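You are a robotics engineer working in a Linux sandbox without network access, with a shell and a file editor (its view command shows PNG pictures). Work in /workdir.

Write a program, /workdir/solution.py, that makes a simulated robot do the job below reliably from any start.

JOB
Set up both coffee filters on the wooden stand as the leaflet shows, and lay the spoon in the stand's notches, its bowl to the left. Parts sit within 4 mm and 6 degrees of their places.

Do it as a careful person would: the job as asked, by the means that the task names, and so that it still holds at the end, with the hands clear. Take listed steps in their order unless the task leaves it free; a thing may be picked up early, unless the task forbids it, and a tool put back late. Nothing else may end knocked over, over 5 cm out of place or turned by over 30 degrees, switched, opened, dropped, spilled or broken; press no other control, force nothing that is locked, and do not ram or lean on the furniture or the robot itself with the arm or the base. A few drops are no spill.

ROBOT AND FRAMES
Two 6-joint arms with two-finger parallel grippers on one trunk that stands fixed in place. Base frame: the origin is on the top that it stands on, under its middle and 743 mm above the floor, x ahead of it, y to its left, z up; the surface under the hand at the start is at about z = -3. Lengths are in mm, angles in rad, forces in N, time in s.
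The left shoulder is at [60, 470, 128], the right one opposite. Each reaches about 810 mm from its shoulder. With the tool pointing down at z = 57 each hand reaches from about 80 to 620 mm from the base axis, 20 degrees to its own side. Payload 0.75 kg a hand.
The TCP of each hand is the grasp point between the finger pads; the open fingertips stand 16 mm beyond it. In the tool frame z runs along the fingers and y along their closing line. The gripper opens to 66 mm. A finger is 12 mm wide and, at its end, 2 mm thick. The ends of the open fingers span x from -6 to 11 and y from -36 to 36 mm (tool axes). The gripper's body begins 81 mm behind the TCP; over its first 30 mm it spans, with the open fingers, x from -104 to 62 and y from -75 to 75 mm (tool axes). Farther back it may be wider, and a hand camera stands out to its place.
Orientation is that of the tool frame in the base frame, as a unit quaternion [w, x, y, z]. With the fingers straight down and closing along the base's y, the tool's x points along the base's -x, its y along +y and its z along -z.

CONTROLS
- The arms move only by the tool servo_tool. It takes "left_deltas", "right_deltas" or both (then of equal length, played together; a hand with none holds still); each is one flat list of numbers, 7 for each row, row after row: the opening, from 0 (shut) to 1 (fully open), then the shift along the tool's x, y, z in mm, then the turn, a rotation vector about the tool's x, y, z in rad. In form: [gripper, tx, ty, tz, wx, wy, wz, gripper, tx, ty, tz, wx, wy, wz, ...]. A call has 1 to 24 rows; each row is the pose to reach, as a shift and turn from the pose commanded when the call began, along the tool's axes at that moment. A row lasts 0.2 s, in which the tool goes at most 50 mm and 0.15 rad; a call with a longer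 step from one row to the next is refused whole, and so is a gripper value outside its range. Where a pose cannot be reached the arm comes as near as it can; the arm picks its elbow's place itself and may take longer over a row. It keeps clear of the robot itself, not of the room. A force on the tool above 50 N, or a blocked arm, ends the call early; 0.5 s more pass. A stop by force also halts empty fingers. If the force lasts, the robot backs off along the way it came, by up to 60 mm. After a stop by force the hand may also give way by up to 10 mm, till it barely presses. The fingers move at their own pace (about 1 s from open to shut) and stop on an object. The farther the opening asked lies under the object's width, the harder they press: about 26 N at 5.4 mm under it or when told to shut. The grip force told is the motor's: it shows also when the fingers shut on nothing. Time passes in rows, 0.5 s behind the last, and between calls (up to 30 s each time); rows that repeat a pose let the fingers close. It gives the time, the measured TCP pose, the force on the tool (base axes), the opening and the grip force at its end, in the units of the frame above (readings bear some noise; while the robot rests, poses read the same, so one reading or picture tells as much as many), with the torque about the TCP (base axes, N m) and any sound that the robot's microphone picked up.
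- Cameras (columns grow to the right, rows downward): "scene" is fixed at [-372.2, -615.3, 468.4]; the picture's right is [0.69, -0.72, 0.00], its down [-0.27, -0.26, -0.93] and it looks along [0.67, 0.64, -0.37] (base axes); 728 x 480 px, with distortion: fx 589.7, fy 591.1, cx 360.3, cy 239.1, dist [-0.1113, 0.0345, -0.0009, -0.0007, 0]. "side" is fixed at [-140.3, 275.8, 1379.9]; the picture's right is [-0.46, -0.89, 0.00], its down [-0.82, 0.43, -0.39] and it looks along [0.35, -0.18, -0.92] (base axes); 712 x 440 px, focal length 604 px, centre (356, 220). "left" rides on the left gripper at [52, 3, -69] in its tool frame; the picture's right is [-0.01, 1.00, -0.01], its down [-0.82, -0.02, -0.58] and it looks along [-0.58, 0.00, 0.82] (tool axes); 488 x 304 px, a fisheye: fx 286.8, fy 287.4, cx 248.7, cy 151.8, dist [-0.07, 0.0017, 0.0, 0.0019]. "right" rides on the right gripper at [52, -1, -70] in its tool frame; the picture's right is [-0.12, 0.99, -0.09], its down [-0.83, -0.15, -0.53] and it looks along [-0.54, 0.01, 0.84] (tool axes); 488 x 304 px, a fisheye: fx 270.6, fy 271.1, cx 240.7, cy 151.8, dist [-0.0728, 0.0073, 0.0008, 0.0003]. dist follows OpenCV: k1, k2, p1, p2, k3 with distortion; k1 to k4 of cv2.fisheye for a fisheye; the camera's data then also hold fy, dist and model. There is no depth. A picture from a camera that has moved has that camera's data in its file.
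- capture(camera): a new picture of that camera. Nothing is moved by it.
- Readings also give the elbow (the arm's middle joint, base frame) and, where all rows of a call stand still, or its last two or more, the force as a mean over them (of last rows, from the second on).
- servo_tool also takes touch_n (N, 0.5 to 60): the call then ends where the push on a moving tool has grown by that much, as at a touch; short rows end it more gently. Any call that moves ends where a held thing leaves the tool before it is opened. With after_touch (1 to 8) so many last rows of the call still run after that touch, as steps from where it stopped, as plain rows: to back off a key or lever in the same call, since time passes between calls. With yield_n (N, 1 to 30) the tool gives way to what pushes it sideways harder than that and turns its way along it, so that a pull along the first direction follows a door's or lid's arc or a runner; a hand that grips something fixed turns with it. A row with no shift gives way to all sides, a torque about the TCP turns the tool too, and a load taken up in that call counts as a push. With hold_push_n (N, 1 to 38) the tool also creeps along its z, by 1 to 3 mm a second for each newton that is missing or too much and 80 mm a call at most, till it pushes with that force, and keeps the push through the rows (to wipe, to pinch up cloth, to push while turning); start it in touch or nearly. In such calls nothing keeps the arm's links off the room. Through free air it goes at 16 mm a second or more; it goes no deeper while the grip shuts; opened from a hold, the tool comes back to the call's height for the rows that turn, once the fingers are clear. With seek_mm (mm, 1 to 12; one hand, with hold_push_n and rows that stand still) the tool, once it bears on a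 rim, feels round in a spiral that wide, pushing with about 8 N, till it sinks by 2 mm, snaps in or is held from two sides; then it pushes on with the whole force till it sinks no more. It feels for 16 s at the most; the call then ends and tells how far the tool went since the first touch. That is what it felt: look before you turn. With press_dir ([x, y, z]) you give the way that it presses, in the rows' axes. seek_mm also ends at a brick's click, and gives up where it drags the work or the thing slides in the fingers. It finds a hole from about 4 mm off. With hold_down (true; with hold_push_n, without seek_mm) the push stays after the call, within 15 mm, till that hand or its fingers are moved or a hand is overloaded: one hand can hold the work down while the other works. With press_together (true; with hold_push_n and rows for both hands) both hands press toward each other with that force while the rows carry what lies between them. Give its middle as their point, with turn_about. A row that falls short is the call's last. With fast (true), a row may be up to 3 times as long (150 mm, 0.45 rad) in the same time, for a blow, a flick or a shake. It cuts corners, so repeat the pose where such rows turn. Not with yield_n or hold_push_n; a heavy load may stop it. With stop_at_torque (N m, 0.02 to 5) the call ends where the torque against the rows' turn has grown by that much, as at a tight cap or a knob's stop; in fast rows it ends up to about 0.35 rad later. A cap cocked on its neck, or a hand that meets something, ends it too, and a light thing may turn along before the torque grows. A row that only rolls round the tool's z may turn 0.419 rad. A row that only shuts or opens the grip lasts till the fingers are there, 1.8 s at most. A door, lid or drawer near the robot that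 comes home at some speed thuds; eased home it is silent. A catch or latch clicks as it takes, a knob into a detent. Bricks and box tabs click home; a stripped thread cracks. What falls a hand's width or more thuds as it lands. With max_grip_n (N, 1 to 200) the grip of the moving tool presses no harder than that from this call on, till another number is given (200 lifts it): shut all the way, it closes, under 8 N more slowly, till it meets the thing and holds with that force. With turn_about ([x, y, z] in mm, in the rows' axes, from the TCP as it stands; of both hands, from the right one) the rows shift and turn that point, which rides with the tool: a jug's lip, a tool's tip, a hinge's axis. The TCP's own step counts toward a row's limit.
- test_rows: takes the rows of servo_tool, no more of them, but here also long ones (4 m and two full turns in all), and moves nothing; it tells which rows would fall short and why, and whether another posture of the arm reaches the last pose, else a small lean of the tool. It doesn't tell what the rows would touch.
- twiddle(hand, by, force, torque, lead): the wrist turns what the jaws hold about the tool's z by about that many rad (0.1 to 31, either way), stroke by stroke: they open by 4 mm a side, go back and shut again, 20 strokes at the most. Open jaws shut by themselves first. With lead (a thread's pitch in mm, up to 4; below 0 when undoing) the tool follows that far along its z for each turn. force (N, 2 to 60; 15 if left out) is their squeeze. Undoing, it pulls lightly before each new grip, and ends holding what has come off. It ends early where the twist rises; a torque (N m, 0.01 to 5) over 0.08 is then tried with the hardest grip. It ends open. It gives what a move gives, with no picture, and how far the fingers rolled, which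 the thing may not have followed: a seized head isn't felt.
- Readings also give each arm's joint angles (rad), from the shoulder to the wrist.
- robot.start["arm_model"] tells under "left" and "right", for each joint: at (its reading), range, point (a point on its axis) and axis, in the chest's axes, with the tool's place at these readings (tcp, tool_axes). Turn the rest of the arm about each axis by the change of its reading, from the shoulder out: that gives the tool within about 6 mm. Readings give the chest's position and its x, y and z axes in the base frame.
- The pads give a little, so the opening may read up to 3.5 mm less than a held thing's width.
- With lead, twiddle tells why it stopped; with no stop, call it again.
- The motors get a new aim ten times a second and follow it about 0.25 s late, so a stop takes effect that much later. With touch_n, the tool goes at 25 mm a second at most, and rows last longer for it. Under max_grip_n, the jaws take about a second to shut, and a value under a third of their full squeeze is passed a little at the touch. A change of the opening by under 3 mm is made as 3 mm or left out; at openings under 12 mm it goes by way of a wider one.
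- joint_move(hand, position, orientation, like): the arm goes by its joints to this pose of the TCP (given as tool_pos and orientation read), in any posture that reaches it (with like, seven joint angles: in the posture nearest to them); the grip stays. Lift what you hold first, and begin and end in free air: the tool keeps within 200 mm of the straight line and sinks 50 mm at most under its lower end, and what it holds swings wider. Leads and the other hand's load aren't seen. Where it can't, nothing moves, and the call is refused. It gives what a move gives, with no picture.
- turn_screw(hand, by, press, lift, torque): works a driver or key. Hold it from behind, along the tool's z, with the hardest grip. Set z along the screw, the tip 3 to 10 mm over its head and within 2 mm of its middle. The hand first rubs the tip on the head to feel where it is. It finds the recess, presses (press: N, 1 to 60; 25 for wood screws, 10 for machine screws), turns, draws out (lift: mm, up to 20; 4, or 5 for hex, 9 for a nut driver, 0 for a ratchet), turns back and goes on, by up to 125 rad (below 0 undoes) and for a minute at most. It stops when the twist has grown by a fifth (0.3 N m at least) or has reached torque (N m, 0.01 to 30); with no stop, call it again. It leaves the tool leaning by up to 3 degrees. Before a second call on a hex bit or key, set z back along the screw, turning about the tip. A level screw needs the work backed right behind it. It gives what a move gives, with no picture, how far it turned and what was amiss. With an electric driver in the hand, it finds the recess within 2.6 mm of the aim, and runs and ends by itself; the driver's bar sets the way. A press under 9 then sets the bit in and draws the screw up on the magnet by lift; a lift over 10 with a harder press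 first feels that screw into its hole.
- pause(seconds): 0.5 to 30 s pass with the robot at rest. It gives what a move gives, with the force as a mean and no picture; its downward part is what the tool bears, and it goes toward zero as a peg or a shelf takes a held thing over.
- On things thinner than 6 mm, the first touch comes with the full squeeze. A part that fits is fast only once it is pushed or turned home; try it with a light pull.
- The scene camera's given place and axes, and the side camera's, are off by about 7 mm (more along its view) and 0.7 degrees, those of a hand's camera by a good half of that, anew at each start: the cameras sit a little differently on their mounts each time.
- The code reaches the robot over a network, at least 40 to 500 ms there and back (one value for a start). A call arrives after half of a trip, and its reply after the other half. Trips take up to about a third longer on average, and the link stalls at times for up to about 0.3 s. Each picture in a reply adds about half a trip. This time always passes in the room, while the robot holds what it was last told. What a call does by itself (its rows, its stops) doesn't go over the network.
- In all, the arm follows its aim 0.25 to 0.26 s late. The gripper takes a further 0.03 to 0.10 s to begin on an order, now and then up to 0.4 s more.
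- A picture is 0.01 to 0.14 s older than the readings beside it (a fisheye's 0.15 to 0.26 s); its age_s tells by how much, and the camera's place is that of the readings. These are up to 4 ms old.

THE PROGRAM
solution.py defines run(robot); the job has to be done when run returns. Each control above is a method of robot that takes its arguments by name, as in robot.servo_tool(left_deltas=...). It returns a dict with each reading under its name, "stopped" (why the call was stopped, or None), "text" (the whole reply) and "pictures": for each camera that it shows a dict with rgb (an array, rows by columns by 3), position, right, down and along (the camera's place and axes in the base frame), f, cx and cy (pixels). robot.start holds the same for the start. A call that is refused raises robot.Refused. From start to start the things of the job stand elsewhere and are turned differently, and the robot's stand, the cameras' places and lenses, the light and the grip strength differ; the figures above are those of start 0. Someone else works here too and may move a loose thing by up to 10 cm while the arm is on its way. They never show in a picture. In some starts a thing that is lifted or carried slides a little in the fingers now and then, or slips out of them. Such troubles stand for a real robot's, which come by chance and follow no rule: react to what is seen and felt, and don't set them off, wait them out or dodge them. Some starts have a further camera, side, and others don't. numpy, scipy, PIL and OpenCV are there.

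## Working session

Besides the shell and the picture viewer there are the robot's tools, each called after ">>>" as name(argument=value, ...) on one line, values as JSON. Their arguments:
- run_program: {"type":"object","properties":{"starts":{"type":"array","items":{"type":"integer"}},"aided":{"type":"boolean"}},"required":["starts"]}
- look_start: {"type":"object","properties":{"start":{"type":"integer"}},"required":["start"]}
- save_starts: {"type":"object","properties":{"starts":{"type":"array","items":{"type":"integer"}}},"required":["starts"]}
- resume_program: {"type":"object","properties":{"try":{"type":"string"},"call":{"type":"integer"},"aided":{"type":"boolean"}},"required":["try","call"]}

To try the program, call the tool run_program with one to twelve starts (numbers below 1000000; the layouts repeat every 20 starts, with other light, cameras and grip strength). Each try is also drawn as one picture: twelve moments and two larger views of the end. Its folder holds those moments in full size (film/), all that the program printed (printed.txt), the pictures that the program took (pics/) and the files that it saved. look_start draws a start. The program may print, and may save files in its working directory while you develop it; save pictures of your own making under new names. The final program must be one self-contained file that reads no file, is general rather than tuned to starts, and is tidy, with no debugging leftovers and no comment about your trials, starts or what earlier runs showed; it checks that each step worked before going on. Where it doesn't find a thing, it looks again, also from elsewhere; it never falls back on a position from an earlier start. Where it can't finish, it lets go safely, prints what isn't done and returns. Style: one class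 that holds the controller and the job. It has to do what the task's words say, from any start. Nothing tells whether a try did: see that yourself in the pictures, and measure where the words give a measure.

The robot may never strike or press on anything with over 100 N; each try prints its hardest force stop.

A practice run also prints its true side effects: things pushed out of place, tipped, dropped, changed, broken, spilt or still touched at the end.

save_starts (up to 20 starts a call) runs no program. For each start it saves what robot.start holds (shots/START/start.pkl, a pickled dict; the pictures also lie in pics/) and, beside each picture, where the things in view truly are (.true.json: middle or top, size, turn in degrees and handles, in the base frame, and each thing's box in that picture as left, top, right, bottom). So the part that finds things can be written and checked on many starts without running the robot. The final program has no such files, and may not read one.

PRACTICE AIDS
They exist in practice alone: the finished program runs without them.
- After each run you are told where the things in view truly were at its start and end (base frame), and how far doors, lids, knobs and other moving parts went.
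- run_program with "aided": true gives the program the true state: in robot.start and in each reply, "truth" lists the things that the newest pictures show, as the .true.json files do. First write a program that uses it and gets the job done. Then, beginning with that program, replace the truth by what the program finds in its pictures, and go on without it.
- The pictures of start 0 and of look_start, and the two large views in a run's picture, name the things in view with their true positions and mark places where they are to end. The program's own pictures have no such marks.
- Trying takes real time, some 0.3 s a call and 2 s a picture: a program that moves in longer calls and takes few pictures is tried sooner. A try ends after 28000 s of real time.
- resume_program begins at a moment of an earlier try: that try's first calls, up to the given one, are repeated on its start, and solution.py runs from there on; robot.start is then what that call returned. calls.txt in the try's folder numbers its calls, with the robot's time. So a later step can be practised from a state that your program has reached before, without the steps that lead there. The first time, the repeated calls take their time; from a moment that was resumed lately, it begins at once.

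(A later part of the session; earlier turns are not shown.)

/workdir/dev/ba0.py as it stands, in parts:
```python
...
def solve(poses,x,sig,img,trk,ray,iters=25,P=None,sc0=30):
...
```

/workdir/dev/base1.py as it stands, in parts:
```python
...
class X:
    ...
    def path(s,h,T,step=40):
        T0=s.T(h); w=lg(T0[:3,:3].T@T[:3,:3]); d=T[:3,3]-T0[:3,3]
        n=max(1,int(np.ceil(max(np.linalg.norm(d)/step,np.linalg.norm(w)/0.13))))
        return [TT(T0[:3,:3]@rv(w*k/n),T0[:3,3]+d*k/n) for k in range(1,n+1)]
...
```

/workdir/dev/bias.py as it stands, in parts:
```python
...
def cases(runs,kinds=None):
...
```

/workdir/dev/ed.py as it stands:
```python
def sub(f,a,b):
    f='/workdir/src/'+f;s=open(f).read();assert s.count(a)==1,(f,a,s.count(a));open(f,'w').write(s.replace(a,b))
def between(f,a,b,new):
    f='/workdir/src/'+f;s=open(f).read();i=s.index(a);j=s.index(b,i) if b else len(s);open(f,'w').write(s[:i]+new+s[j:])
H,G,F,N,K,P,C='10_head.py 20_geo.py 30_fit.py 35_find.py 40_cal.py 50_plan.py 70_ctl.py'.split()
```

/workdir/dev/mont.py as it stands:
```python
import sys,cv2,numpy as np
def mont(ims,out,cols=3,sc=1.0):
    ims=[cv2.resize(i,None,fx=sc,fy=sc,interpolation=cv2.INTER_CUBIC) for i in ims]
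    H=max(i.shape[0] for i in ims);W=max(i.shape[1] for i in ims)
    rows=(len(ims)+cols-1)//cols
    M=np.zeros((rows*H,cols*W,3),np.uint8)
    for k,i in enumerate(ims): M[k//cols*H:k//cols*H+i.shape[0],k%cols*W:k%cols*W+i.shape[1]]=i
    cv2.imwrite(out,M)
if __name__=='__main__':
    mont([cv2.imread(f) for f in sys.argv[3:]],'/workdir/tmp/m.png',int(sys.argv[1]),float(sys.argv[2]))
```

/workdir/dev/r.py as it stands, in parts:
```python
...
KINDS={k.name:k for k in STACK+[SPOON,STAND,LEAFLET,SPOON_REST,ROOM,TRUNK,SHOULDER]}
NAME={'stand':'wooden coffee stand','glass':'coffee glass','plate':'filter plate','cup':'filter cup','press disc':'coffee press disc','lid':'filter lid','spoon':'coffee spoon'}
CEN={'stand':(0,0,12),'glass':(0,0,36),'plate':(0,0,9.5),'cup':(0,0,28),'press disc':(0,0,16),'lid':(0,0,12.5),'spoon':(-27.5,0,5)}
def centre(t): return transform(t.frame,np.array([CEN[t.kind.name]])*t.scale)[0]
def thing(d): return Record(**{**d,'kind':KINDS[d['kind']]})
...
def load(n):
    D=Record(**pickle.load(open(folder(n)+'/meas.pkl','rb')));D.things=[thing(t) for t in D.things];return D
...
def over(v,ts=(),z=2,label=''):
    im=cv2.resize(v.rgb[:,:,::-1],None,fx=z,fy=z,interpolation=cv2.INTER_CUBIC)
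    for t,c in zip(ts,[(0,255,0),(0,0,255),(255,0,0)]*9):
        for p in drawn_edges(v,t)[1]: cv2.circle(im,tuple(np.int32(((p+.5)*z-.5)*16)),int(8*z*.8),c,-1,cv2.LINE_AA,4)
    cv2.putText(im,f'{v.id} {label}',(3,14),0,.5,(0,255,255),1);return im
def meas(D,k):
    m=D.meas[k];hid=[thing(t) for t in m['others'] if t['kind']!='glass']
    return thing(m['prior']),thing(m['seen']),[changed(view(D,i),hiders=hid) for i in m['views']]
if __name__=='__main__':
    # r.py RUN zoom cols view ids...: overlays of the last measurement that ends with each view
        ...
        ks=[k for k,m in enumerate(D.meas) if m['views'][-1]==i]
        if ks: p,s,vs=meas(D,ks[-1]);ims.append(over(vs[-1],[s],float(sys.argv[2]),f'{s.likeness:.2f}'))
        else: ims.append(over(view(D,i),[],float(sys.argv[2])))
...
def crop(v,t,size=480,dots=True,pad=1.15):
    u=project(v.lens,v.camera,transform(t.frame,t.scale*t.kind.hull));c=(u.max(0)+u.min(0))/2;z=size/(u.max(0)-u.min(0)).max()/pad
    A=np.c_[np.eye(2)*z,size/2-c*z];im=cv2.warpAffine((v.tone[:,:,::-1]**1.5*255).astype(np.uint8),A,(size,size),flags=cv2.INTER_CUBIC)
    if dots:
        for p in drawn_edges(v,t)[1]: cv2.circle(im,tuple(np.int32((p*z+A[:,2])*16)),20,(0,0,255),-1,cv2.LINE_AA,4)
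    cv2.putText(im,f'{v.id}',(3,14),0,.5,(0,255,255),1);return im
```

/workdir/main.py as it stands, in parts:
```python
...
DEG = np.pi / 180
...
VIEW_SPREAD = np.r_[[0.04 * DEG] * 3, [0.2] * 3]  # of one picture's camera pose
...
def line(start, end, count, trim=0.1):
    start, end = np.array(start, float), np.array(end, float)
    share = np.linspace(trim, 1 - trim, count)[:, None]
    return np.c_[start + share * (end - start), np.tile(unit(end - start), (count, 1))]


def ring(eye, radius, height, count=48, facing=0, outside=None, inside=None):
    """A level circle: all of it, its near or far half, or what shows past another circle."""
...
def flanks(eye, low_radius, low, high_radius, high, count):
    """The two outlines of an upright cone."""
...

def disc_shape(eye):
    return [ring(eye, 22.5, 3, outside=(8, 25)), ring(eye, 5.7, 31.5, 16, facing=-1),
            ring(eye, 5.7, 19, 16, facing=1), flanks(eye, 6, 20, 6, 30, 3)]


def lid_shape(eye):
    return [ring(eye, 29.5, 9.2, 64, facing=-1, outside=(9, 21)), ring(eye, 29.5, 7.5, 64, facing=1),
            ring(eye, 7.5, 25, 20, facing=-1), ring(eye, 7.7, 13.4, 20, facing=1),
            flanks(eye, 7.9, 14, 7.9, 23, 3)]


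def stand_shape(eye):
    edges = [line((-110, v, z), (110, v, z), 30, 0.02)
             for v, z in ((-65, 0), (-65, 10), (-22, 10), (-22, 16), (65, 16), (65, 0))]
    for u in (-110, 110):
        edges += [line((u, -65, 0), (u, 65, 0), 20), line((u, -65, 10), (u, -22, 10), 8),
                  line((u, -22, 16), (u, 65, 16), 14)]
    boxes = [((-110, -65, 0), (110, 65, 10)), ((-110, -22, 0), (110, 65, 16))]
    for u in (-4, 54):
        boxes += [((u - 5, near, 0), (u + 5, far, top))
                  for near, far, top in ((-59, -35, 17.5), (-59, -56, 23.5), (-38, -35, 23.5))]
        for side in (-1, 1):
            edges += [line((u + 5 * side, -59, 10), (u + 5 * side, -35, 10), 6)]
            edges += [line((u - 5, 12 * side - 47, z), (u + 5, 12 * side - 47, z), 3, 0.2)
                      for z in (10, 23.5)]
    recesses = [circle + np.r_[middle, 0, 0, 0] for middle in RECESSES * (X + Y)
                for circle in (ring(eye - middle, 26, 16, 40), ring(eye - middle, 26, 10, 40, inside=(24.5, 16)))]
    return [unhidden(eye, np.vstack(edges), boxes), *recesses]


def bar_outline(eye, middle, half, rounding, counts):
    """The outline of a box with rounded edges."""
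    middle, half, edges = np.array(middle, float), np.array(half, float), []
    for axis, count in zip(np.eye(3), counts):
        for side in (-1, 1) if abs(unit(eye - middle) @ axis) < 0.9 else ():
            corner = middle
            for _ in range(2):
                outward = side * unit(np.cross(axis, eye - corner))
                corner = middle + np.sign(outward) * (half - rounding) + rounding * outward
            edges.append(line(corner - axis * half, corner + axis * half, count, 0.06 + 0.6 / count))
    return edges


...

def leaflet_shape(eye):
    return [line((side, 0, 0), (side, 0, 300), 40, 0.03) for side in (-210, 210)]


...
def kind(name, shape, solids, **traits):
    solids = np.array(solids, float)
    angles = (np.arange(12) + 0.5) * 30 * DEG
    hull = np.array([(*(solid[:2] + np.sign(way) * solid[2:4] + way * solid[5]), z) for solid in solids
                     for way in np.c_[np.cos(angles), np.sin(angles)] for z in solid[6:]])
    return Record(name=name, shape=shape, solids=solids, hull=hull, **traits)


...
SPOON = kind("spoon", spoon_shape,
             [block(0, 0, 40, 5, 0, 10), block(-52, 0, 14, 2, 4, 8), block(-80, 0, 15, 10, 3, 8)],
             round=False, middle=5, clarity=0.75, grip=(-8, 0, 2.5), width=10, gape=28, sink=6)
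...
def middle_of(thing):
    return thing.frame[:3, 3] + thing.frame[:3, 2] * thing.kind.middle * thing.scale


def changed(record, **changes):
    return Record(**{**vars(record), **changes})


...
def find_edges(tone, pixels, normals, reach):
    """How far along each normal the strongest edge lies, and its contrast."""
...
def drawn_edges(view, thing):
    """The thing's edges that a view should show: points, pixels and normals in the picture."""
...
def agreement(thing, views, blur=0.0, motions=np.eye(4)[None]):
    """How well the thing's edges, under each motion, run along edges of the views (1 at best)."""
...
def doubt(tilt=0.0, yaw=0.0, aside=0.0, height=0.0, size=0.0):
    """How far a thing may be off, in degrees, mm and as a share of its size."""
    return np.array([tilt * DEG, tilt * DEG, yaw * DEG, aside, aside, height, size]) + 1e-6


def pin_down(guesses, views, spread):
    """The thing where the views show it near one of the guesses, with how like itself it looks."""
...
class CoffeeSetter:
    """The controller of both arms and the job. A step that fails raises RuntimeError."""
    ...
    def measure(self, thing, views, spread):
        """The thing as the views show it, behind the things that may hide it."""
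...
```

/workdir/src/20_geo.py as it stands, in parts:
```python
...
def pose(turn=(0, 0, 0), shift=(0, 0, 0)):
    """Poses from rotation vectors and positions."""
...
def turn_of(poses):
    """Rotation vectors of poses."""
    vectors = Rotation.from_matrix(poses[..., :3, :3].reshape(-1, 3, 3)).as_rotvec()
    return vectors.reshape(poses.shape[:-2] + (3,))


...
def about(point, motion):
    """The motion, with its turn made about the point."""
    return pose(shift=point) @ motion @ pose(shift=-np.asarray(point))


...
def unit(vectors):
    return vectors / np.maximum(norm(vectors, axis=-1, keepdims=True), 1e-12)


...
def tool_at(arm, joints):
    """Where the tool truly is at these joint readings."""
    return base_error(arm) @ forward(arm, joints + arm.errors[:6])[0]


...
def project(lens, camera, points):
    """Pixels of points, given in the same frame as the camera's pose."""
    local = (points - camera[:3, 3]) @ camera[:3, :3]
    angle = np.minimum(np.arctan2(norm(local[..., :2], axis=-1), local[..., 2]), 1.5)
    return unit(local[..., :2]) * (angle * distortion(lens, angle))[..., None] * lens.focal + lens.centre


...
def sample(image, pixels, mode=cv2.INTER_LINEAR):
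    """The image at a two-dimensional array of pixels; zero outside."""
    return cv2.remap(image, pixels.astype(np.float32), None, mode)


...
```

View /workdir/tmp/m.png

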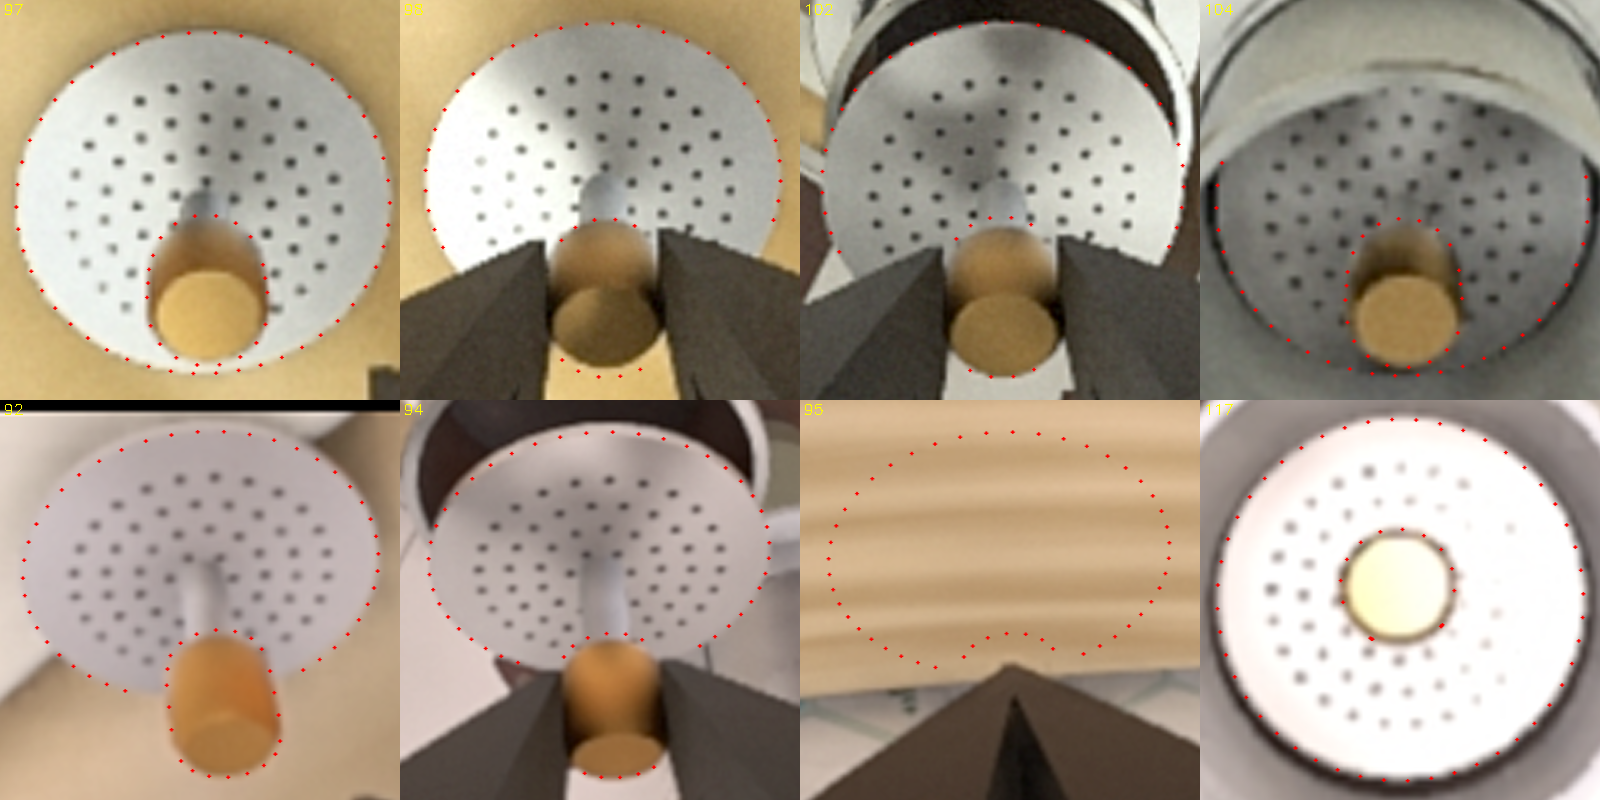

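```bash
cd /workdir && cat > dev/shape.py <<'E'
from r import *
np.set_printoptions(precision=2)
def disc(p): return lambda eye:[ring(eye,p[0],2,48,facing=-1,outside=(8,25)),ring(eye,p[0],p[1],48,facing=1),ring(eye,p[2],p[3],24),ring(eye,p[4],p[5],16,facing=1,outside=(4.6,25)),flanks(eye,p[6],22,p[6],29,3)]
def lid(p): return lambda eye:[ring(eye,p[0],9.2,64,facing=-1,outside=(9,21)),ring(eye,p[0],p[1],64,facing=1),ring(eye,p[2],p[3],20,facing=-1),ring(eye,p[4],p[5],20,facing=1),flanks(eye,p[6],14,p[6],23,3)]
def spoon(p):
    def f(eye):
        bowl=ring(eye,1,p[0],28)*(p[1],p[2],1,p[1],p[2],1)
        return [*bar_outline(eye,(0,0,5),(p[4],p[5],p[5]),p[6],(24,7)),*bar_outline(eye,(-52,0,p[7]),(11,p[8],p[8]),p[8],(6,)),np.c_[bowl[:,:3]-p[3]*X,unit(bowl[:,3:])]]
    return f
M={'press disc':(disc,[22.5,1,5.1,32,5.1,19,5.9]),'lid':(lid,[29.5,7.5,7.5,25,7.7,13.4,7.9]),'spoon':(spoon,[6,15,10.4,80,40,5,1.5,6,1.6])}
def gather(name,runs):
    out=[]
    for n in runs:
        D=load(n);sc=next(t for t in D.start if t['name']==NAME['stand'])['size'][0]/220;c=0
        for k,m in enumerate(D.meas):
            if m['prior']['kind']==name and len(m['views'])>1 and m['seen']['likeness']>.7 and c<7:
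                p,s,vs=meas(D,k);out.append([changed(s,scale=sc),vs]);c+=1
    return out
def refit(name,cases):
    make,p=M[name];p0=p=np.array(p,float);n=len(p)
    for reach in (5,4,3,3,2.5,2.5,2,2,2,2):
        A=np.eye(n);b=p0-p;own=[]
        for t,vs in cases:
            t.kind=changed(t.kind,shape=make(p));S=np.zeros((n+7,n+7))
            for v in vs:
                P,px,nr=drawn_edges(v,t)
                if len(P)<12: continue
                off,c=find_edges(v.tone,px,nr,reach);w=(np.minimum(c/.06,1)/(1+(2*off/reach)**2)/.6)**2
                sl=((project(v.lens,v.camera,P[:,None]+.01*np.eye(3))-px[:,None])*nr[:,None]).sum(2)/.01
                Q=[drawn_edges(v,changed(t,kind=changed(t.kind,shape=make(p+e))))[0] for e in 1e-6*np.eye(n)]
                rows=np.c_[np.cross(P-t.frame[:3,3],sl),sl,np.array([((q-P)*sl).sum(1)/1e-6 for q in Q]).T,off,np.cross(P-v.camera[:3,3],sl),sl]
                s=rows.T@(rows*w[:,None]);s-=s[:,-6:]@np.linalg.solve(s[-6:,-6:]+np.diag(VIEW_SPREAD**-2),s[-6:]);S+=s[:-6,:-6]
            S[:6,:6]+=np.diag([300,300,300,.1,.1,.1]);K=np.linalg.solve(S[:6,:6],S[:6,6:]);own.append(K);R=S[6:,6:]-S[6:,:6]@K;A=A+R[:n,:n];b=b+R[:n,n]
        d=np.linalg.solve(A,b);p=p+d
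        for (t,vs),K in zip(cases,own): c=K[:,n]-K[:,:n]@d;t.frame=about(t.frame[:3,3],pose(c[:3],c[3:]))@t.frame
    print(name,len(cases),p,'sd',np.sqrt(np.diag(inv(A))),'agree',np.mean([agreement(t,vs)[0] for t,vs in cases]).round(2))
if __name__=='__main__':
    ims=[]
    for name in M:
        c=gather(name,'23_1 23_10 23_15 25_6 25_9 25_11 25_13'.split());refit(name,c)
        ims+=[crop(vs[-1],t,380,True,.9 if name=='spoon' else 1.05) for t,vs in c[1::len(c)//4][:4]]
    mont(ims,'tmp/m.png',4)
E
python3 dev/shape.py
```

```text
press disc 38 [22.68  1.7   5.32 30.59  5.66 19.15  5.98] sd [0.02 0.16 0.01 0.09 0.04 0.12 0.02] agree 0.83
lid 42 [29.55  9.17  7.62 24.37  7.4  13.14  7.63] sd [0.02 0.1  0.02 0.07 0.03 0.09 0.02] agree 0.84
spoon 21 [ 5.89 15.38 10.7  79.69 39.6   4.91  1.28  5.52  1.09] sd [0.12 0.04 0.03 0.08 0.04 0.02 0.09 0.1  0.02] agree 0.86
```

View /workdir/tmp/m.png

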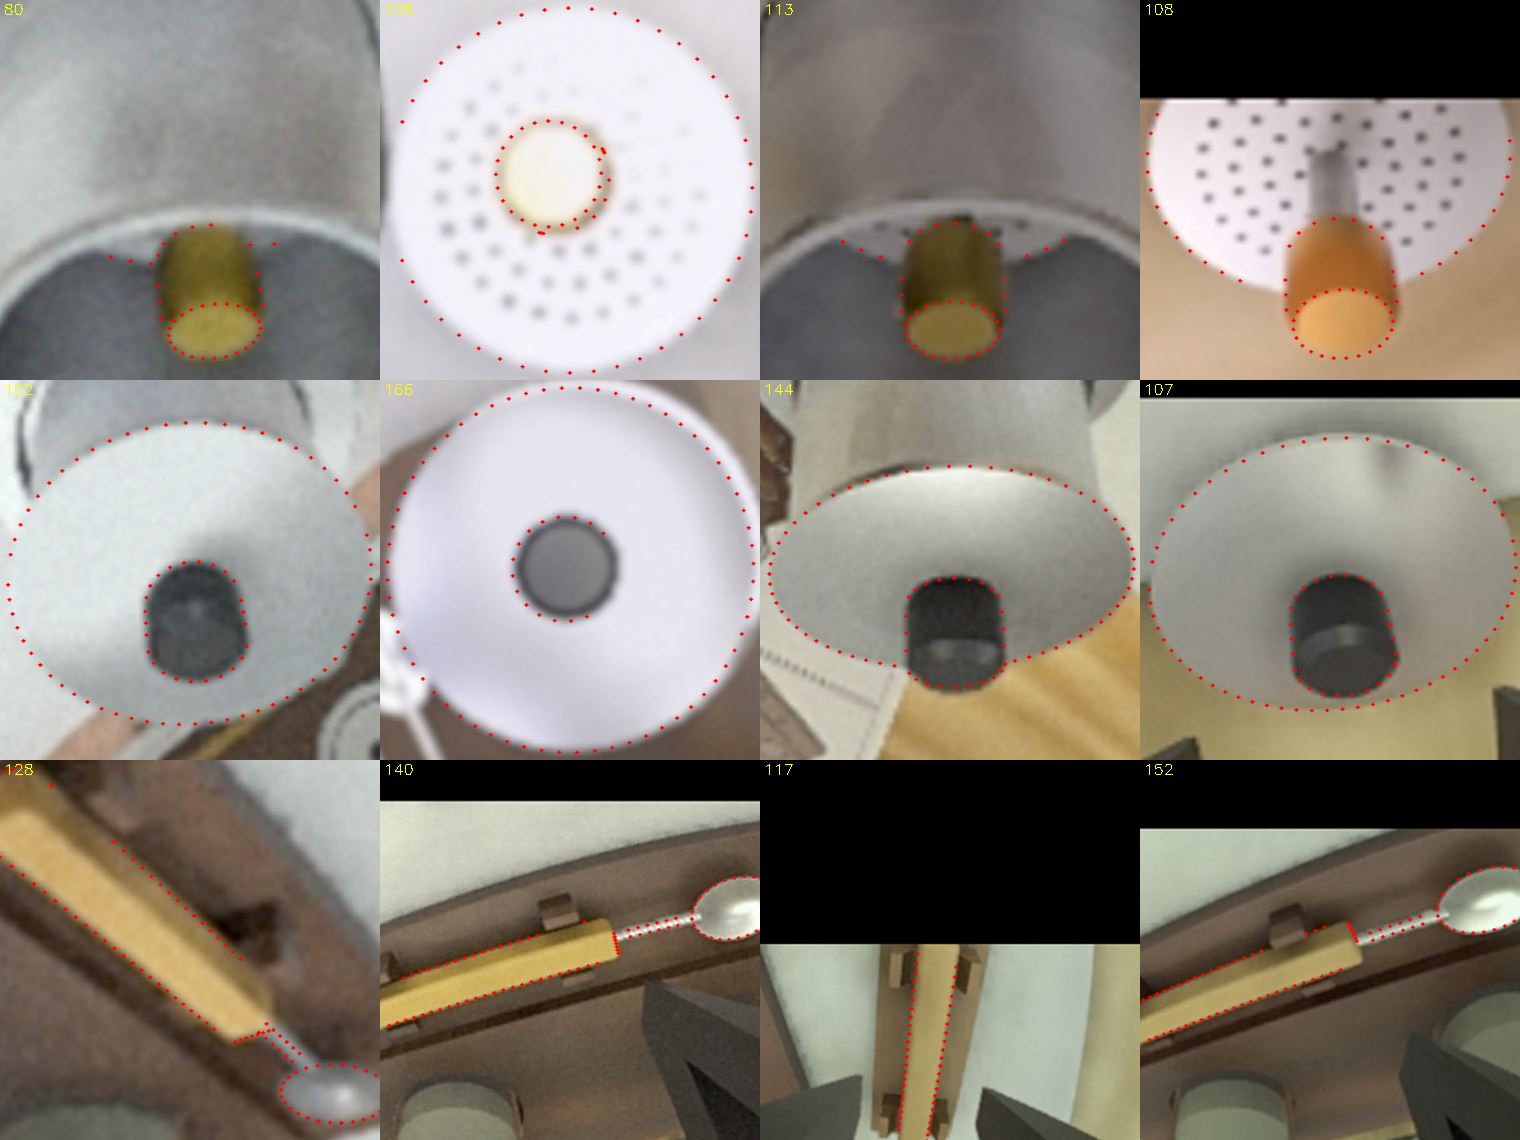

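```bash
cd /workdir && cat > dev/sh2.py <<'E'
from shape import *
import shape,copy
def fe(g):
  def find_edges(tone, pixels, normals, reach):
    steps = np.arange(-reach - 1, reach + 1.01, 0.25)
    track, along = pixels[:, None] + normals[:, None] * steps[:, None], normals[:, None, ::-1] * (1, -1)
    profile = sum(sample(tone, track + k * along, cv2.INTER_CUBIC) for k in (-1, 0, 1)) / 3
    level=profile.mean((1,2),keepdims=True)+1e-3
    profile=np.abs(profile/level)**g*level/g
    slope = norm(profile[:, 6:] - profile[:, :-6], axis=2)
    best = slope[:, 1:-1].argmax(1) + 1
    before, peak, after = (slope[np.arange(len(best)), best + k] for k in (-1, 0, 1))
    true_peak = (peak >= before) & (peak >= after)
    between = 0.125 * (before - after) / np.minimum(before - 2 * peak + after, -1e-9)
    return steps[best + 3] + between * true_peak, peak * true_peak
  return find_edges
if __name__=='__main__':
  for name in M:
    c=gather(name,'23_1 23_10 23_15 25_6 25_9 25_11 25_13'.split())
    for g in (2,3,4.4): shape.find_edges=fe(g);print(g,end=' ');refit(name,c)
E
python3 dev/sh2.py | sed 's/sd \[[^]]*\]//'
```

```text
2 press disc 38 [22.57  1.76  5.22 30.8   5.84 19.37  6.09]  agree 0.83
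3 press disc 38 [22.48  1.74  5.18 30.86  5.91 19.34  6.15]  agree 0.84
4.4 press disc 38 [22.38  1.79  5.12 30.92  6.02 19.41  6.21]  agree 0.83
2 lid 42 [29.51  9.22  7.75 24.37  7.51 13.06  7.76]  agree 0.84
3 lid 42 [29.47  9.26  7.85 24.36  7.6  12.97  7.87]  agree 0.84
4.4 lid 42 [29.42  9.31  7.96 24.37  7.69 12.89  7.98]  agree 0.84
2 spoon 21 [ 5.86 15.29 10.61 79.67 39.56  4.82  1.28  5.92  0.82]  agree 0.86
3 spoon 21 [ 5.83 15.22 10.59 79.66 39.48  4.64  0.93  7.17  0.01]  agree 0.85
4.4 spoon 21 [ 5.76 15.14 10.52 79.65 39.35  4.41  0.44  7.02  0.  ]  agree 0.85
```

```bash
cd /workdir && python3 - <<'E'
import sys;sys.path.insert(0,'dev')
from ed import *
sub(F,'''    slope = norm(profile[:, 6:] - profile[:, :-6], axis=2)
''','''    slope = norm(profile[:, 6:] ** 2 - profile[:, :-6] ** 2, axis=2) / (2 * profile.mean((1, 2))[:, None] + 0.01)
''')
between(F,'def bar_outline','def leaflet_shape','''def bar_outline(eye, start, end, half, rounding, count):
    """The two long outlines of a square bar with rounded edges that runs along x."""
    edges = []
    for side in (-1, 1):
        corner = np.zeros(3)
        for _ in range(2):
            outward = side * unit(np.cross(X, eye - start - corner))
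            corner = np.sign(outward) * (half - rounding) + rounding * outward
        edges.append(line(start + corner, end + corner, count, 0.07))
    return edges


def spoon_shape(eye):
    bowl = ring(eye, 1, 5.9, 28) * (15.3, 10.6, 1, 15.3, 10.6, 1)
    ends = [line((x, -3.5, z), (x, 3.5, z), 7, 0) for x, z in product((-39.4, 39.4), (0.4, 9.6))
            if z > 5 or unit(eye - x * X)[0] * np.sign(x) > 0.15]
    return [*bar_outline(eye, (-40, 0, 5), (40, 0, 5), 4.85, 1.3, 24), *ends,
            *bar_outline(eye, (-62, 0, 5.8), (-43, 0, 5.8), 1.3, 1.3, 6),
            np.c_[bowl[:, :3] - 79.7 * X, unit(bowl[:, 3:])]]


''')
s=open('dev/shape.py').read()
s=s.replace("return [*bar_outline(eye,(0,0,5),(p[4],p[5],p[5]),p[6],(24,7)),*bar_outline(eye,(-52,0,p[7]),(11,p[8],p[8]),p[8],(6,)),",
"return [*bar_outline(eye,(-40,0,5),(40,0,5),p[5],p[6],24),*[line((x,-3.5,z),(x,3.5,z),7,0) for x,z in product((-p[4],p[4]),(.4,9.6)) if z>5 or unit(eye-x*X)[0]*np.sign(x)>.15],*bar_outline(eye,(-62,0,p[7]),(-43,0,p[7]),1.3,1.3,6),")
s=s.replace("M={","""def plate(p): return lambda eye:[ring(eye,p[0],7.5,96,outside=(30,19)),ring(eye,p[1],p[3],28),ring(eye,p[2],p[3],28),ring(eye,30,p[4],28,facing=1),ring(eye,28.3,p[5],28,inside=(28.3,19))]
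def cup(p): return lambda eye:[ring(eye,p[0],56),ring(eye,p[1],55.7),ring(eye,p[2],p[3],facing=1),flanks(eye,p[2],0,p[2],56,10),ring(eye,p[4],p[5],inside=(24.9,56))]
def glass(p): return lambda eye:[ring(eye,p[0],72,40),ring(eye,p[1],72,40),ring(eye,p[2],p[3],facing=1),flanks(eye,p[2],0,p[8],72,10),ring(eye,p[4],p[5],96),ring(eye,p[6],p[7],32,facing=1)]
M={'plate':(plate,[41,30,28.3,19,8.3,9]),'cup':(cup,[24.9,27,26.5,0,24.6,19]),'glass':(glass,[29,26.8,24,0,23.3,22.7,22.1,9,29]),""")
open('dev/shape.py','w').write(s)
E
./mk dev/log.py; python3 dev/shape.py | sed 's/sd \[[^]]*\]//'
```

```text
plate 32 [40.63 29.23 29.23 18.44  8.54  7.46]  agree 0.85
cup 37 [24.88 24.92 26.57 -0.14 24.51 18.73]  agree 0.79
glass 31 [28.93 26.67 23.89 -1.07 23.32 22.89 22.47  9.58 28.73]  agree 0.7
press disc 38 [22.57  1.76  5.22 30.79  5.84 19.35  6.09]  agree 0.83
lid 42 [29.51  9.22  7.74 24.37  7.51 13.06  7.76]  agree 0.84
spoon 21 [ 5.96 15.3  10.61 79.69 39.37  4.82  1.23  5.06  1.6 ]  agree 0.86
```

```bash
cd /workdir && python3 - <<'E'
import sys;sys.path.insert(0,'dev')
from ed import *
between(F,'def disc_shape','def stand_shape','''def disc_shape(eye):
    return [ring(eye, 22.55, 3, outside=(8, 25)), ring(eye, 5.2, 32, 24),
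            ring(eye, 5.85, 20.4, 16, facing=1, outside=(4.6, 26)), flanks(eye, 6.1, 23, 6.1, 30, 3)]


def lid_shape(eye):
    return [ring(eye, 29.5, 8.8, 64, outside=(9, 21)), ring(eye, 7.75, 24, 20, facing=-1),
            ring(eye, 7.5, 12.7, 20, facing=1), flanks(eye, 7.75, 14, 7.75, 23, 3)]


''')
sub(F,'(-62, 0, 5.8), (-43, 0, 5.8), 1.3, 1.3','(-62, 0, 5.2), (-43, 0, 5.2), 1.3, 1.3')
E
./mk dev/log.py; cat > dev/bias2.py <<'E'
from bias import *
import bias
R=defaultdict(list);Lk=defaultdict(list);kinds=sys.argv[1].replace('disc','press disc').split(',')
for n in sys.argv[2:]:
    want={k:(t,B) for _,D,k,m,t,B in cases([n],kinds)};hold=None
    if not want: continue
    D=load(n)
    for k,m in enumerate(D.meas[:max(want)+1]):
        if m['prior']['kind'] not in kinds: continue
        if not m['held']: hold=None
        if not m['held'] and k not in want: continue
        p,s,vs=meas(D,k)
        if m['held'] and hold is not None: p.frame=vs[0].tool@inv(hold)
        c=Record(stand=thing(m['others'][0]),parts=[thing(t) for t in m['others'][1:]])
        r=CoffeeSetter.measure(c,p,vs,m['spread'])
        if m['held']:
            if p.kind is SPOON: r.frame=r.frame@about(5*Z,pose(turn_of(inv(r.frame)@p.frame)*X))
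            hold=inv(r.frame)@vs[0].tool
        if k in want:
            t,B=want[k];R[p.kind.name,m['held']].append((centre(r)-t)@B);Lk[p.kind.name,m['held']].append(r.likeness)
            if p.kind is SPOON and m['held'] and len(kinds)==1: print(n,k,R[p.kind.name,True][-1],round(r.likeness,2))
for k in sorted(R): a=np.array(R[k]);print(k,len(a),'mean',a.mean(0),'sd',a.std(0),'like %.2f %.2f'%(np.mean(Lk[k]),min(Lk[k])))
E
R="23_1 23_10 25_6 25_9 25_11 25_13"; python3 dev/bias2.py spoon $R & python3 dev/bias2.py glass,plate,cup,disc,lid $R; wait
```

```text
23_1 81 [ 2.8 -0.2 -1.5] 0.96
23_1 83 [ 2.5  0.2 -2.2] 1.15
25_6 95 [-0.2  0.4 -0.3] 1.03
25_6 97 [-0.5 -0.1  0.6] 1.11
25_6 98 [-0.6  0.2  1.1] 1.13
25_9 102 [ 2.6 -0.9  1.7] 0.89
25_9 104 [ 3.5 -0.4 -0.9] 1.01
25_11 83 [ 3.7  1.  -1.3] 1.0
25_11 85 [ 3.2  1.  -1. ] 1.0
25_11 86 [ 2.8  0.7 -2.2] 0.94
25_11 87 [ 4.2  1.7 -4. ] 1.01
25_11 94 [ 5.2  5.1 -6.9] 0.99
25_11 95 [  6.6   6.  -10.1] 1.09
25_11 96 [  5.5   6.1 -11.6] 1.05
25_11 98 [  5.5   7.3 -12.6] 0.98
25_11 105 [ 3.3  3.9 -5.7] 0.89
25_11 106 [  5.3   5.9 -10.5] 1.01
25_11 107 [  5.    5.5 -10.4] 1.06
25_11 109 [  5.    6.7 -11.6] 1.03
25_13 87 [1.3 1.4 0.2] 1.06
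25_13 89 [ 0.9  0.8 -0.1] 1.16
('spoon', False) 14 mean [0.1 0.2 0.2] sd [0.5 0.7 0.6] like 1.19 1.15
('spoon', True) 21 mean [ 3.2  2.5 -4.2] sd [2.1 2.7 4.8] like 1.03 0.89
('cup', False) 20 mean [-0.   0.1  0.5] sd [0.8 0.7 0.3] like 1.02 0.93
('cup', True) 32 mean [-0.4  0.3  0.4] sd [0.5 0.8 0.6] like 1.05 0.88
('glass', False) 15 mean [ 0.  -0.2 -0.5] sd [0.6 0.5 0.7] like 1.36 1.29
('glass', True) 33 mean [-0.3  0.6 -0.5] sd [0.5 0.6 0.6] like 1.24 0.85
('lid', False) 25 mean [-0.3  0.  -0.3] sd [0.8 0.9 0.5] like 0.96 0.90
('lid', True) 39 mean [-0.5  0.3 -0.4] sd [0.8 1.  0.6] like 0.87 0.68
('plate', False) 13 mean [ 0.  -0.  -0.9] sd [0.6 0.7 0.6] like 1.05 0.96
('plate', True) 32 mean [ 0.3  0.9 -0.4] sd [0.5 0.8 0.6] like 0.98 0.87
('press disc', False) 18 mean [ 0.2 -0.   0.3] sd [0.7 0.9 0.5] like 1.03 0.91
('press disc', True) 36 mean [-0.9  0.3  0.1] sd [0.9 0.9 1.2] like 0.93 0.69
```

```bash
cd /workdir && cat > dev/sp.py <<'E'
from bias import *
ims=[]
for n in sys.argv[1:]:
    want={k:(t,B) for _,D,k,m,t,B in cases([n],['spoon'])};hold=None;D=load(n)
    for k,m in enumerate(D.meas[:110]):
        if m['prior']['kind']!='spoon': continue
        if not m['held']: hold=None;continue
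        p,s,vs=meas(D,k)
        if hold is None: hold=inv(p.frame)@vs[0].tool;first=True
        p.frame=vs[0].tool@inv(hold)
        if k in want:
            t,B=want[k];r=pin_down([p],vs,doubt(1,3,2,1));r2=pin_down([p],vs,doubt(3,3,2,2))
            print(n,k,'prior',(centre(p)-t)@B,'tight',(centre(r)-t)@B,round(r.likeness,2),'wide',(centre(r2)-t)@B,round(r2.likeness,2))
            if first: ims.append(over(vs[0],[p,r],3.5)[0:800,770:1030]);first=False
cv2.imwrite('/workdir/tmp/m.png',np.hstack(ims))
E
python3 dev/sp.py 23_1 25_6 25_9 25_11 25_13
```

```text
23_1 81 prior [ 1.   1.  -0.2] tight [ 3.  -0.3 -1.7] 0.96 wide [ 4.  -0.8 -2.8] 0.95
23_1 83 prior [ 0.6  1.5 -1.1] tight [0.3 1.4 0.1] 1.15 wide [0.5 1.3 0. ] 1.15
25_6 95 prior [ 0.3  0.1 -0.8] tight [-0.3  0.5 -0. ] 1.02 wide [ 1.1 -0.4 -1.8] 1.03
25_6 97 prior [ 0.  -0.9 -0.9] tight [-0.6 -0.1  0.5] 1.12 wide [-1.7  0.5  2. ] 1.12
25_6 98 prior [ 0.5 -1.  -1.1] tight [-1.4  0.5  1.8] 1.17 wide [-0.5  0.1  0.8] 1.13
25_9 102 prior [ 1.6 -0.5  1.4] tight [3.3 0.2 0.4] 0.97 wide [ 2.6 -0.9  1.8] 0.89
25_9 104 prior [ 2.3 -0.3 -0.2] tight [ 4.5 -0.3 -0.8] 1.05 wide [ 4.4 -0.5 -0.5] 1.05
25_11 83 prior [ 0.7 -0.6 -0.1] tight [ 3.5  0.7 -0.7] 0.99 wide [ 4.   2.  -2.3] 0.93
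25_11 85 prior [ 0.3 -0.1 -0.2] tight [ 3.1  0.6 -0.7] 0.97 wide [ 2.8  0.3 -0.1] 0.98
25_11 86 prior [-0.1 -0.9 -0.7] tight [ 2.6  0.5 -1.8] 0.93 wide [ 2.4  0.2 -1.1] 0.89
25_11 87 prior [ 0.7 -0.2 -0.8] tight [ 3.2  0.3 -1.2] 0.99 wide [ 3.3  0.3 -1.3] 0.99
25_11 94 prior [-0.1  0.3 -2. ] tight [ 3.7  2.3 -2.4] 0.9 wide [ 5.2  5.1 -6.9] 0.99
25_11 95 prior [ 0.3  0.2 -2.7] tight [ 3.9  2.5 -4.9] 0.8 wide [ 5.7  4.9 -8.2] 1.01
25_11 96 prior [-0.5 -0.  -3.1] tight [ 3.   2.1 -4.2] 0.77 wide [ 4.6  4.7 -9.2] 0.96
25_11 98 prior [-0.3  0.3 -3. ] tight [ 3.2  2.1 -3.6] 0.88 wide [ 4.   3.6 -7.2] 0.91
25_11 105 prior [-1.1  1.5 -1.7] tight [ 3.1  2.5 -3.7] 0.83 wide [ 3.3  3.9 -5.7] 0.89
25_11 106 prior [-1.   1.7 -2.3] tight [ 2.5  2.8 -4.5] 0.84 wide [ 4.4  4.8 -8.1] 0.95
25_11 107 prior [-1.   1.  -1.6] tight [ 2.4 -0.1 -1.7] 0.71 wide [ 2.5  2.6 -4.7] 0.85
25_11 109 prior [-1.   2.  -2.3] tight [ 2.1  2.7 -4.1] 0.87 wide [ 3.7  3.9 -7.2] 0.93
25_13 87 prior [ 2.1  0.5 -0.6] tight [1.2 1.4 0.3] 1.07 wide [1.3 1.4 0.3] 1.06
25_13 89 prior [ 1.8  0.  -1. ] tight [ 0.9  0.8 -0.1] 1.16 wide [ 1.   0.8 -0.2] 1.16
```

View /workdir/tmp/m.png

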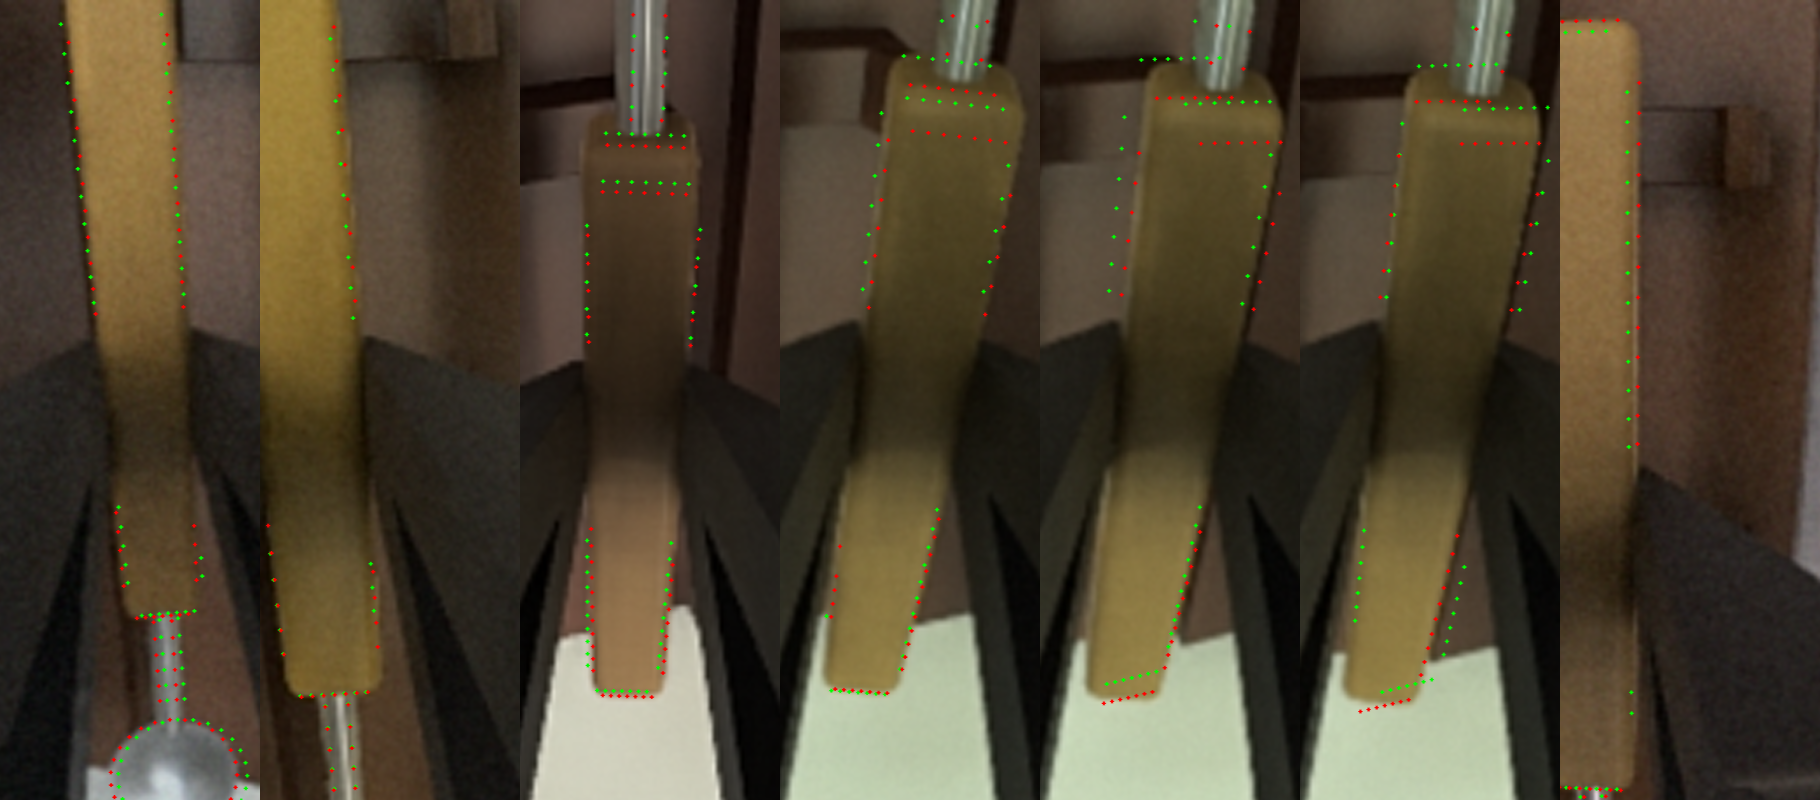

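```bash
cd /workdir && cat > dev/bias3.py <<'E'
from bias import *
R=defaultdict(list);Q=defaultdict(list)
for n,D,k,m,t,B in cases(sys.argv[1:],['glass','plate','cup','lid']):
    e=centre(thing(m['seen']))-t;a=D.views[m['views'][-1]]['arm']
    R[a,m['held'],m['prior']['kind']].append(e);Q[n,a,m['held']].append(e)
for a in ('left','right'):
  for h in (True,False): print(a,'held' if h else 'free',*[f'{k[2]} {np.mean(R[k],0)}' for k in R if k[:2]==(a,h)])
for n in sys.argv[1:]: print(n,*[f'{k[1][0]}{"H" if k[2] else "F"} {np.mean(Q[k],0)}' for k in sorted(Q) if k[0]==n])
E
python3 dev/bias3.py 25_6 25_9 25_11 25_13; for n in 6 9 13; do ./lg 25_$n | grep -E 'land|placed|DONE' | cut -c1-48 | sed 's/polar.*//;s/tilt.*//;s/\] \[.*/]/' | paste -s -d' ' | sed 's/DONE \([a-z]*\) \(\[[^]]*\]\)/\1 \2\n/g' | sed 's/ [0-9]* \(land\|placed\)/ \1/g' | cut -c1-130; done | head -36
```

```text
left held glass [ 0.1  0.6 -0.8] plate [-0.1  0.7 -0.7] cup [-0.4  0.3 -0.1] lid [-0.2  0.2 -1.2]
left free glass [ 0.3  0.7 -0.6] plate [ 0.1  0.5 -1. ] cup [-0.6  0.4  0.1] lid [-0.7  0.2 -0.6]
right held glass [-0.6  0.4 -0.4] plate [-0.7  0.7 -0.2] cup [-0.7  0.4  0.6] lid [-0.9  0.3 -1. ]
right free glass [-0.4  0.3 -0.5] plate [-0.6  0.4 -0.6] cup [-0.6  0.4  0.6] lid [-0.6 -0.1 -0.6]
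25_6 lF [ 0.   0.7 -0.2] lH [ 0.3  0.3 -0.8] rF [-0.2 -0.1 -0.3] rH [-0.3 -0.1 -0.3]
25_9 lF [-0.3  0.  -0.7] lH [-0.4  0.1 -0.8] rF [-1.1  0.1 -0.7] rH [-1.   0.  -0.7]
25_11 lF [-0.8  0.5 -0.4] lH [-0.2  0.2 -1. ] rF [-0.7  0.  -0.7] rH [-0.9  0.7 -0.2]
25_13 lF [-0.3  0.6 -0.2] lH [-0.2  1.1 -0.1] rF [-0.6  0.9 -0.3] rH [-1.2  1.2 -0.5]
167 land 8 off [1.2 1.5 0.9] land 4 off [-0.9 -0.8 0.3] placed off [-1.3 -1.2 0.5]  195 glass [57.3 17.1 9.4]
  land 9 off [0.5 -0.1 -0.3] placed off [0.2 -0.1 0.3]  301 glass [-55.9 18.4 9.8]
  land 4 off [0.1 0.1 0.8] placed off [0.3 -0.3 0.7]  361 plate [56.8 17.7 75.8]
  land 7 off [-0.2 0.6 -0.1] placed off [-0.5 0.3 -0.5]  422 plate [-56.2 17.6 74.5]
  land 16 off [0.4 1.3 1.] land 13 off [0.7 1. 0.7] placed off [0.9 1.2 0.4]  521 cup [55.4 18.7 85.4]
  land 17 off [0.3 0.2 0.8] placed off [-0.3 0.8 1.2]  593 cup [-55.9 18.2 84.4]
  land 13 off [-0.5 0.5 0.9] placed off [-0.5 0.5 0.9]  676 disc [55.7 18.1 104.1]
  land 21 off [0.8 -0.5 0.7] placed off [0.8 -0.5 0.7]  767 disc [-53.5 18.5 103.9]
  land 16 off [0.3 0.3 1.1] placed off [0.2 0.1 0.5]  862 lid [55.9 18.2 133.8]
  land 6 off [-0.1 -0.5 0.8] placed off [0.7 -1. -0.4]  917 lid [-55.2 18.3 134.7]
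  land 8 off [0.6 0.4 2.9] land 9 off [0.5 0.7 2.9] placed off [2.3 0.1 3.5]  1009 spoon [23. -47.5 18.1]
 
155 land 4 off [-0.4 0. 0.5] placed off [-0.5 -0.2 0.5]  167 glass [-57.1 16.4 8.8]
  land 11 off [0.9 -1.6 0.9] land 10 off [0.4 0.2 1.1] placed off [-0.2 0.5 1.]  254 glass [56.3 17.3 9.8]
  land 9 off [-0.5 0.1 0.8] placed off [-0.5 -0.3 0.7]  327 plate [-56.8 16.9 74.5]
  land 10 off [0.4 0.6 0.8] placed off [0.4 0.1 0.4]  389 plate [56.1 17.2 75.7]
  land 16 off [-1. 0.4 0.8] placed off [-1.2 0.8 1.]  457 cup [-56.5 16.8 85.2]
  land 19 off [0.2 0.6 0.8] placed off [-0.1 0.5 0.9]  532 cup [55.7 18.8 84.7]
  land 10 off [0.2 -1.5 -0.2] placed off [0.2 -1.5 -0.2]  619 disc [-54. 18. 103.8]
  land 24 off [0.5 0.7 0.8] placed off [0.5 0.7 0.8]  816 disc [54.2 19.4 106.3]
  land 14 off [0.2 0.5 -0.8] placed off [0.3 0.2 -1.]  894 lid [-56.1 17.9 133.8]
  land 21 off [-0.1 -0. -0.3] placed off [-0.2 -0.2 -0.1]  991 lid [55.3 18.6 134.4]
  land 13 off [0.9 -0.2 1.] placed off [2.3 0.2 2.1]  1058 spoon [22.6 -45.8 17.4]
 
161 land 6 off [-0.2 0.5 0.5] placed off [-0.2 1. 1.8]  173 glass [-56.2 18.2 9.8]
  land 6 off [0.1 -0.2 -0.3] placed off [-0.1 -0.3 0.1]  235 glass [56.9 19.1 9.4]
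  land 8 off [0.5 0.2 0.6] placed off [0.2 0.5 1.]  306 plate [56.4 19.2 74.9]
  land 5 off [0.2 0.2 0.4] placed off [0.3 -0.2 0.]  390 plate [-56.3 18.1 76.]
  land 12 off [1.2 -1.3 1.1] land 11 off [0.6 -0.6 1.] placed off [0.6 -0.5 1.2]  468 cup [-56.3 17.9 85.2]
  land 13 off [0.7 -0.2 0.9] placed off [-0. -0.4 1.3]  538 cup [57.2 18.7 86.1]
  land 14 off [0. 1.1 0.1] placed off [0. 1.1 0.1]  629 disc [-55.4 18.8 106.3]
  land 23 off [0.7 1. 1.2] placed off [0.7 1. 1.2]  712 disc [55.6 19.3 106.4]
  land 12 off [-0.7 -0.2 0.9] placed off [-0.8 -0.3 1.]  776 lid [-56. 18.5 134.9]
  land 19 off [-0.5 -0.2 -0.] placed off [-0.8 -0.1 -0.2]  855 lid [56.6 18.7 134.7]
  land 9 off [-0.3 -0.2 1.7] placed off [0.6 -0.1 2.2]  916 spoon [26.1 -46.2 18.3]
 
```

```bash
cd /workdir && cat > dev/slide.py <<'E'
from r import *
for n in sys.argv[1:]:
    D=load(n)
    for k,m in enumerate(D.meas):
        if m['held'] and m['prior']['kind']!='spoon':
            p,s=thing(m['prior']),thing(m['seen']);v=D.views[m['views'][0]];arm=next(a for a in D.arms if a.name==v['arm']);R=tool_at(arm,v['joints'])[:3,:3]
            d=(middle_of(s)-middle_of(p))@R;t=turn_of(s.frame@inv(p.frame))@R/DEG
            if s.likeness>.6 and (norm(d)>2.6 or norm(t)>5): print(n,v['call'],p.kind.name,round(s.likeness,2),d,t)
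E
python3 dev/slide.py 23_1 23_10 23_15 25_6 25_9 25_11 25_13; grep -h -B1 -A1 'STOP' runs/025*/log.txt | cut -c1-120; ./lg 25_6 195 260 | grep -E 'meas|FAIL|PICK' | head
```

```text
23_1 245 plate 0.79 [-0.6  1.8 -2.3] [-0.4 -2.1 -0.6]
23_1 301 plate 0.93 [ 0.4  3.1 -0.6] [-1.7  0.   0.5]
23_1 455 press disc 0.67 [ 1.6  1.1 -2.8] [-0.3  0.8  0.1]
23_10 584 press disc 0.78 [ 1.2  0.7 -2.4] [0.6 0.7 0.5]
23_10 588 press disc 0.73 [-1.4 -0.4  2.6] [0.9 0.3 0.6]
23_15 199 glass 1.29 [ 0.3 -0.2 -5.9] [ 0.4 -0.3  0. ]
23_15 363 cup 0.96 [0.8 0.2 4.9] [-1.3  3.  -0. ]
25_11 142 glass 0.91 [ 0.1  0.7 -3. ] [-0.3  1.   0. ]
25_11 146 glass 1.22 [-0.7 -0.   2.6] [ 0.2 -0.9 -0. ]
25_11 261 plate 0.87 [-1.7  1.3 -1. ] [-1.  -5.4  0. ]
25_11 265 plate 0.93 [-0.5  1.5  0.3] [3.1 4.3 0.3]
25_13 380 plate 0.99 [-0.5  0.5  0.6] [4.7 2.8 0.7]
 651   meas stand [94] like 0.33 d [ 1.8 -0.6 -0.7] tilt 0.0>0.0
 654   STOP stopped in row 17 (right hand): the held thing left the tool; the commanded pose is now the measured one [-4
 654   SOUND heard thud
195 meas glass [43, 44] like 1.37 d [-1.1 -1.3 -0.6] tilt 0.0>0.2
195 PICK glass left [225.7 125.4 5.1] tilt 0 polar [-64.3 381.3 82.3 4.5 -0.2 -14.1]
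201 meas glass [45] like 0.06 d [-3.2 -0.1 1.3] tilt 0.2>10.1
226 FAIL pick the glass was not where it should be
235 meas stand [51, 52] like 0.90 d [-0.1 -0.5 0.1] tilt 0.0>0.0
242 meas glass [53, 54] like 1.32 d [0. 0.5 0.1] tilt 0.2>0.2
242 PICK glass left [260.6 207.6 5.7] tilt 1 polar [-52.4 329.6 82.9 7.5 -0.8 -13.7]
248 meas glass [55] like 0.93 d [-0.2 0.5 -0.6] tilt 0.8>0.0
251 meas glass [55, 56] like 0.97 d [-0. 0.1 -0.3] tilt 0.0>0.2
```

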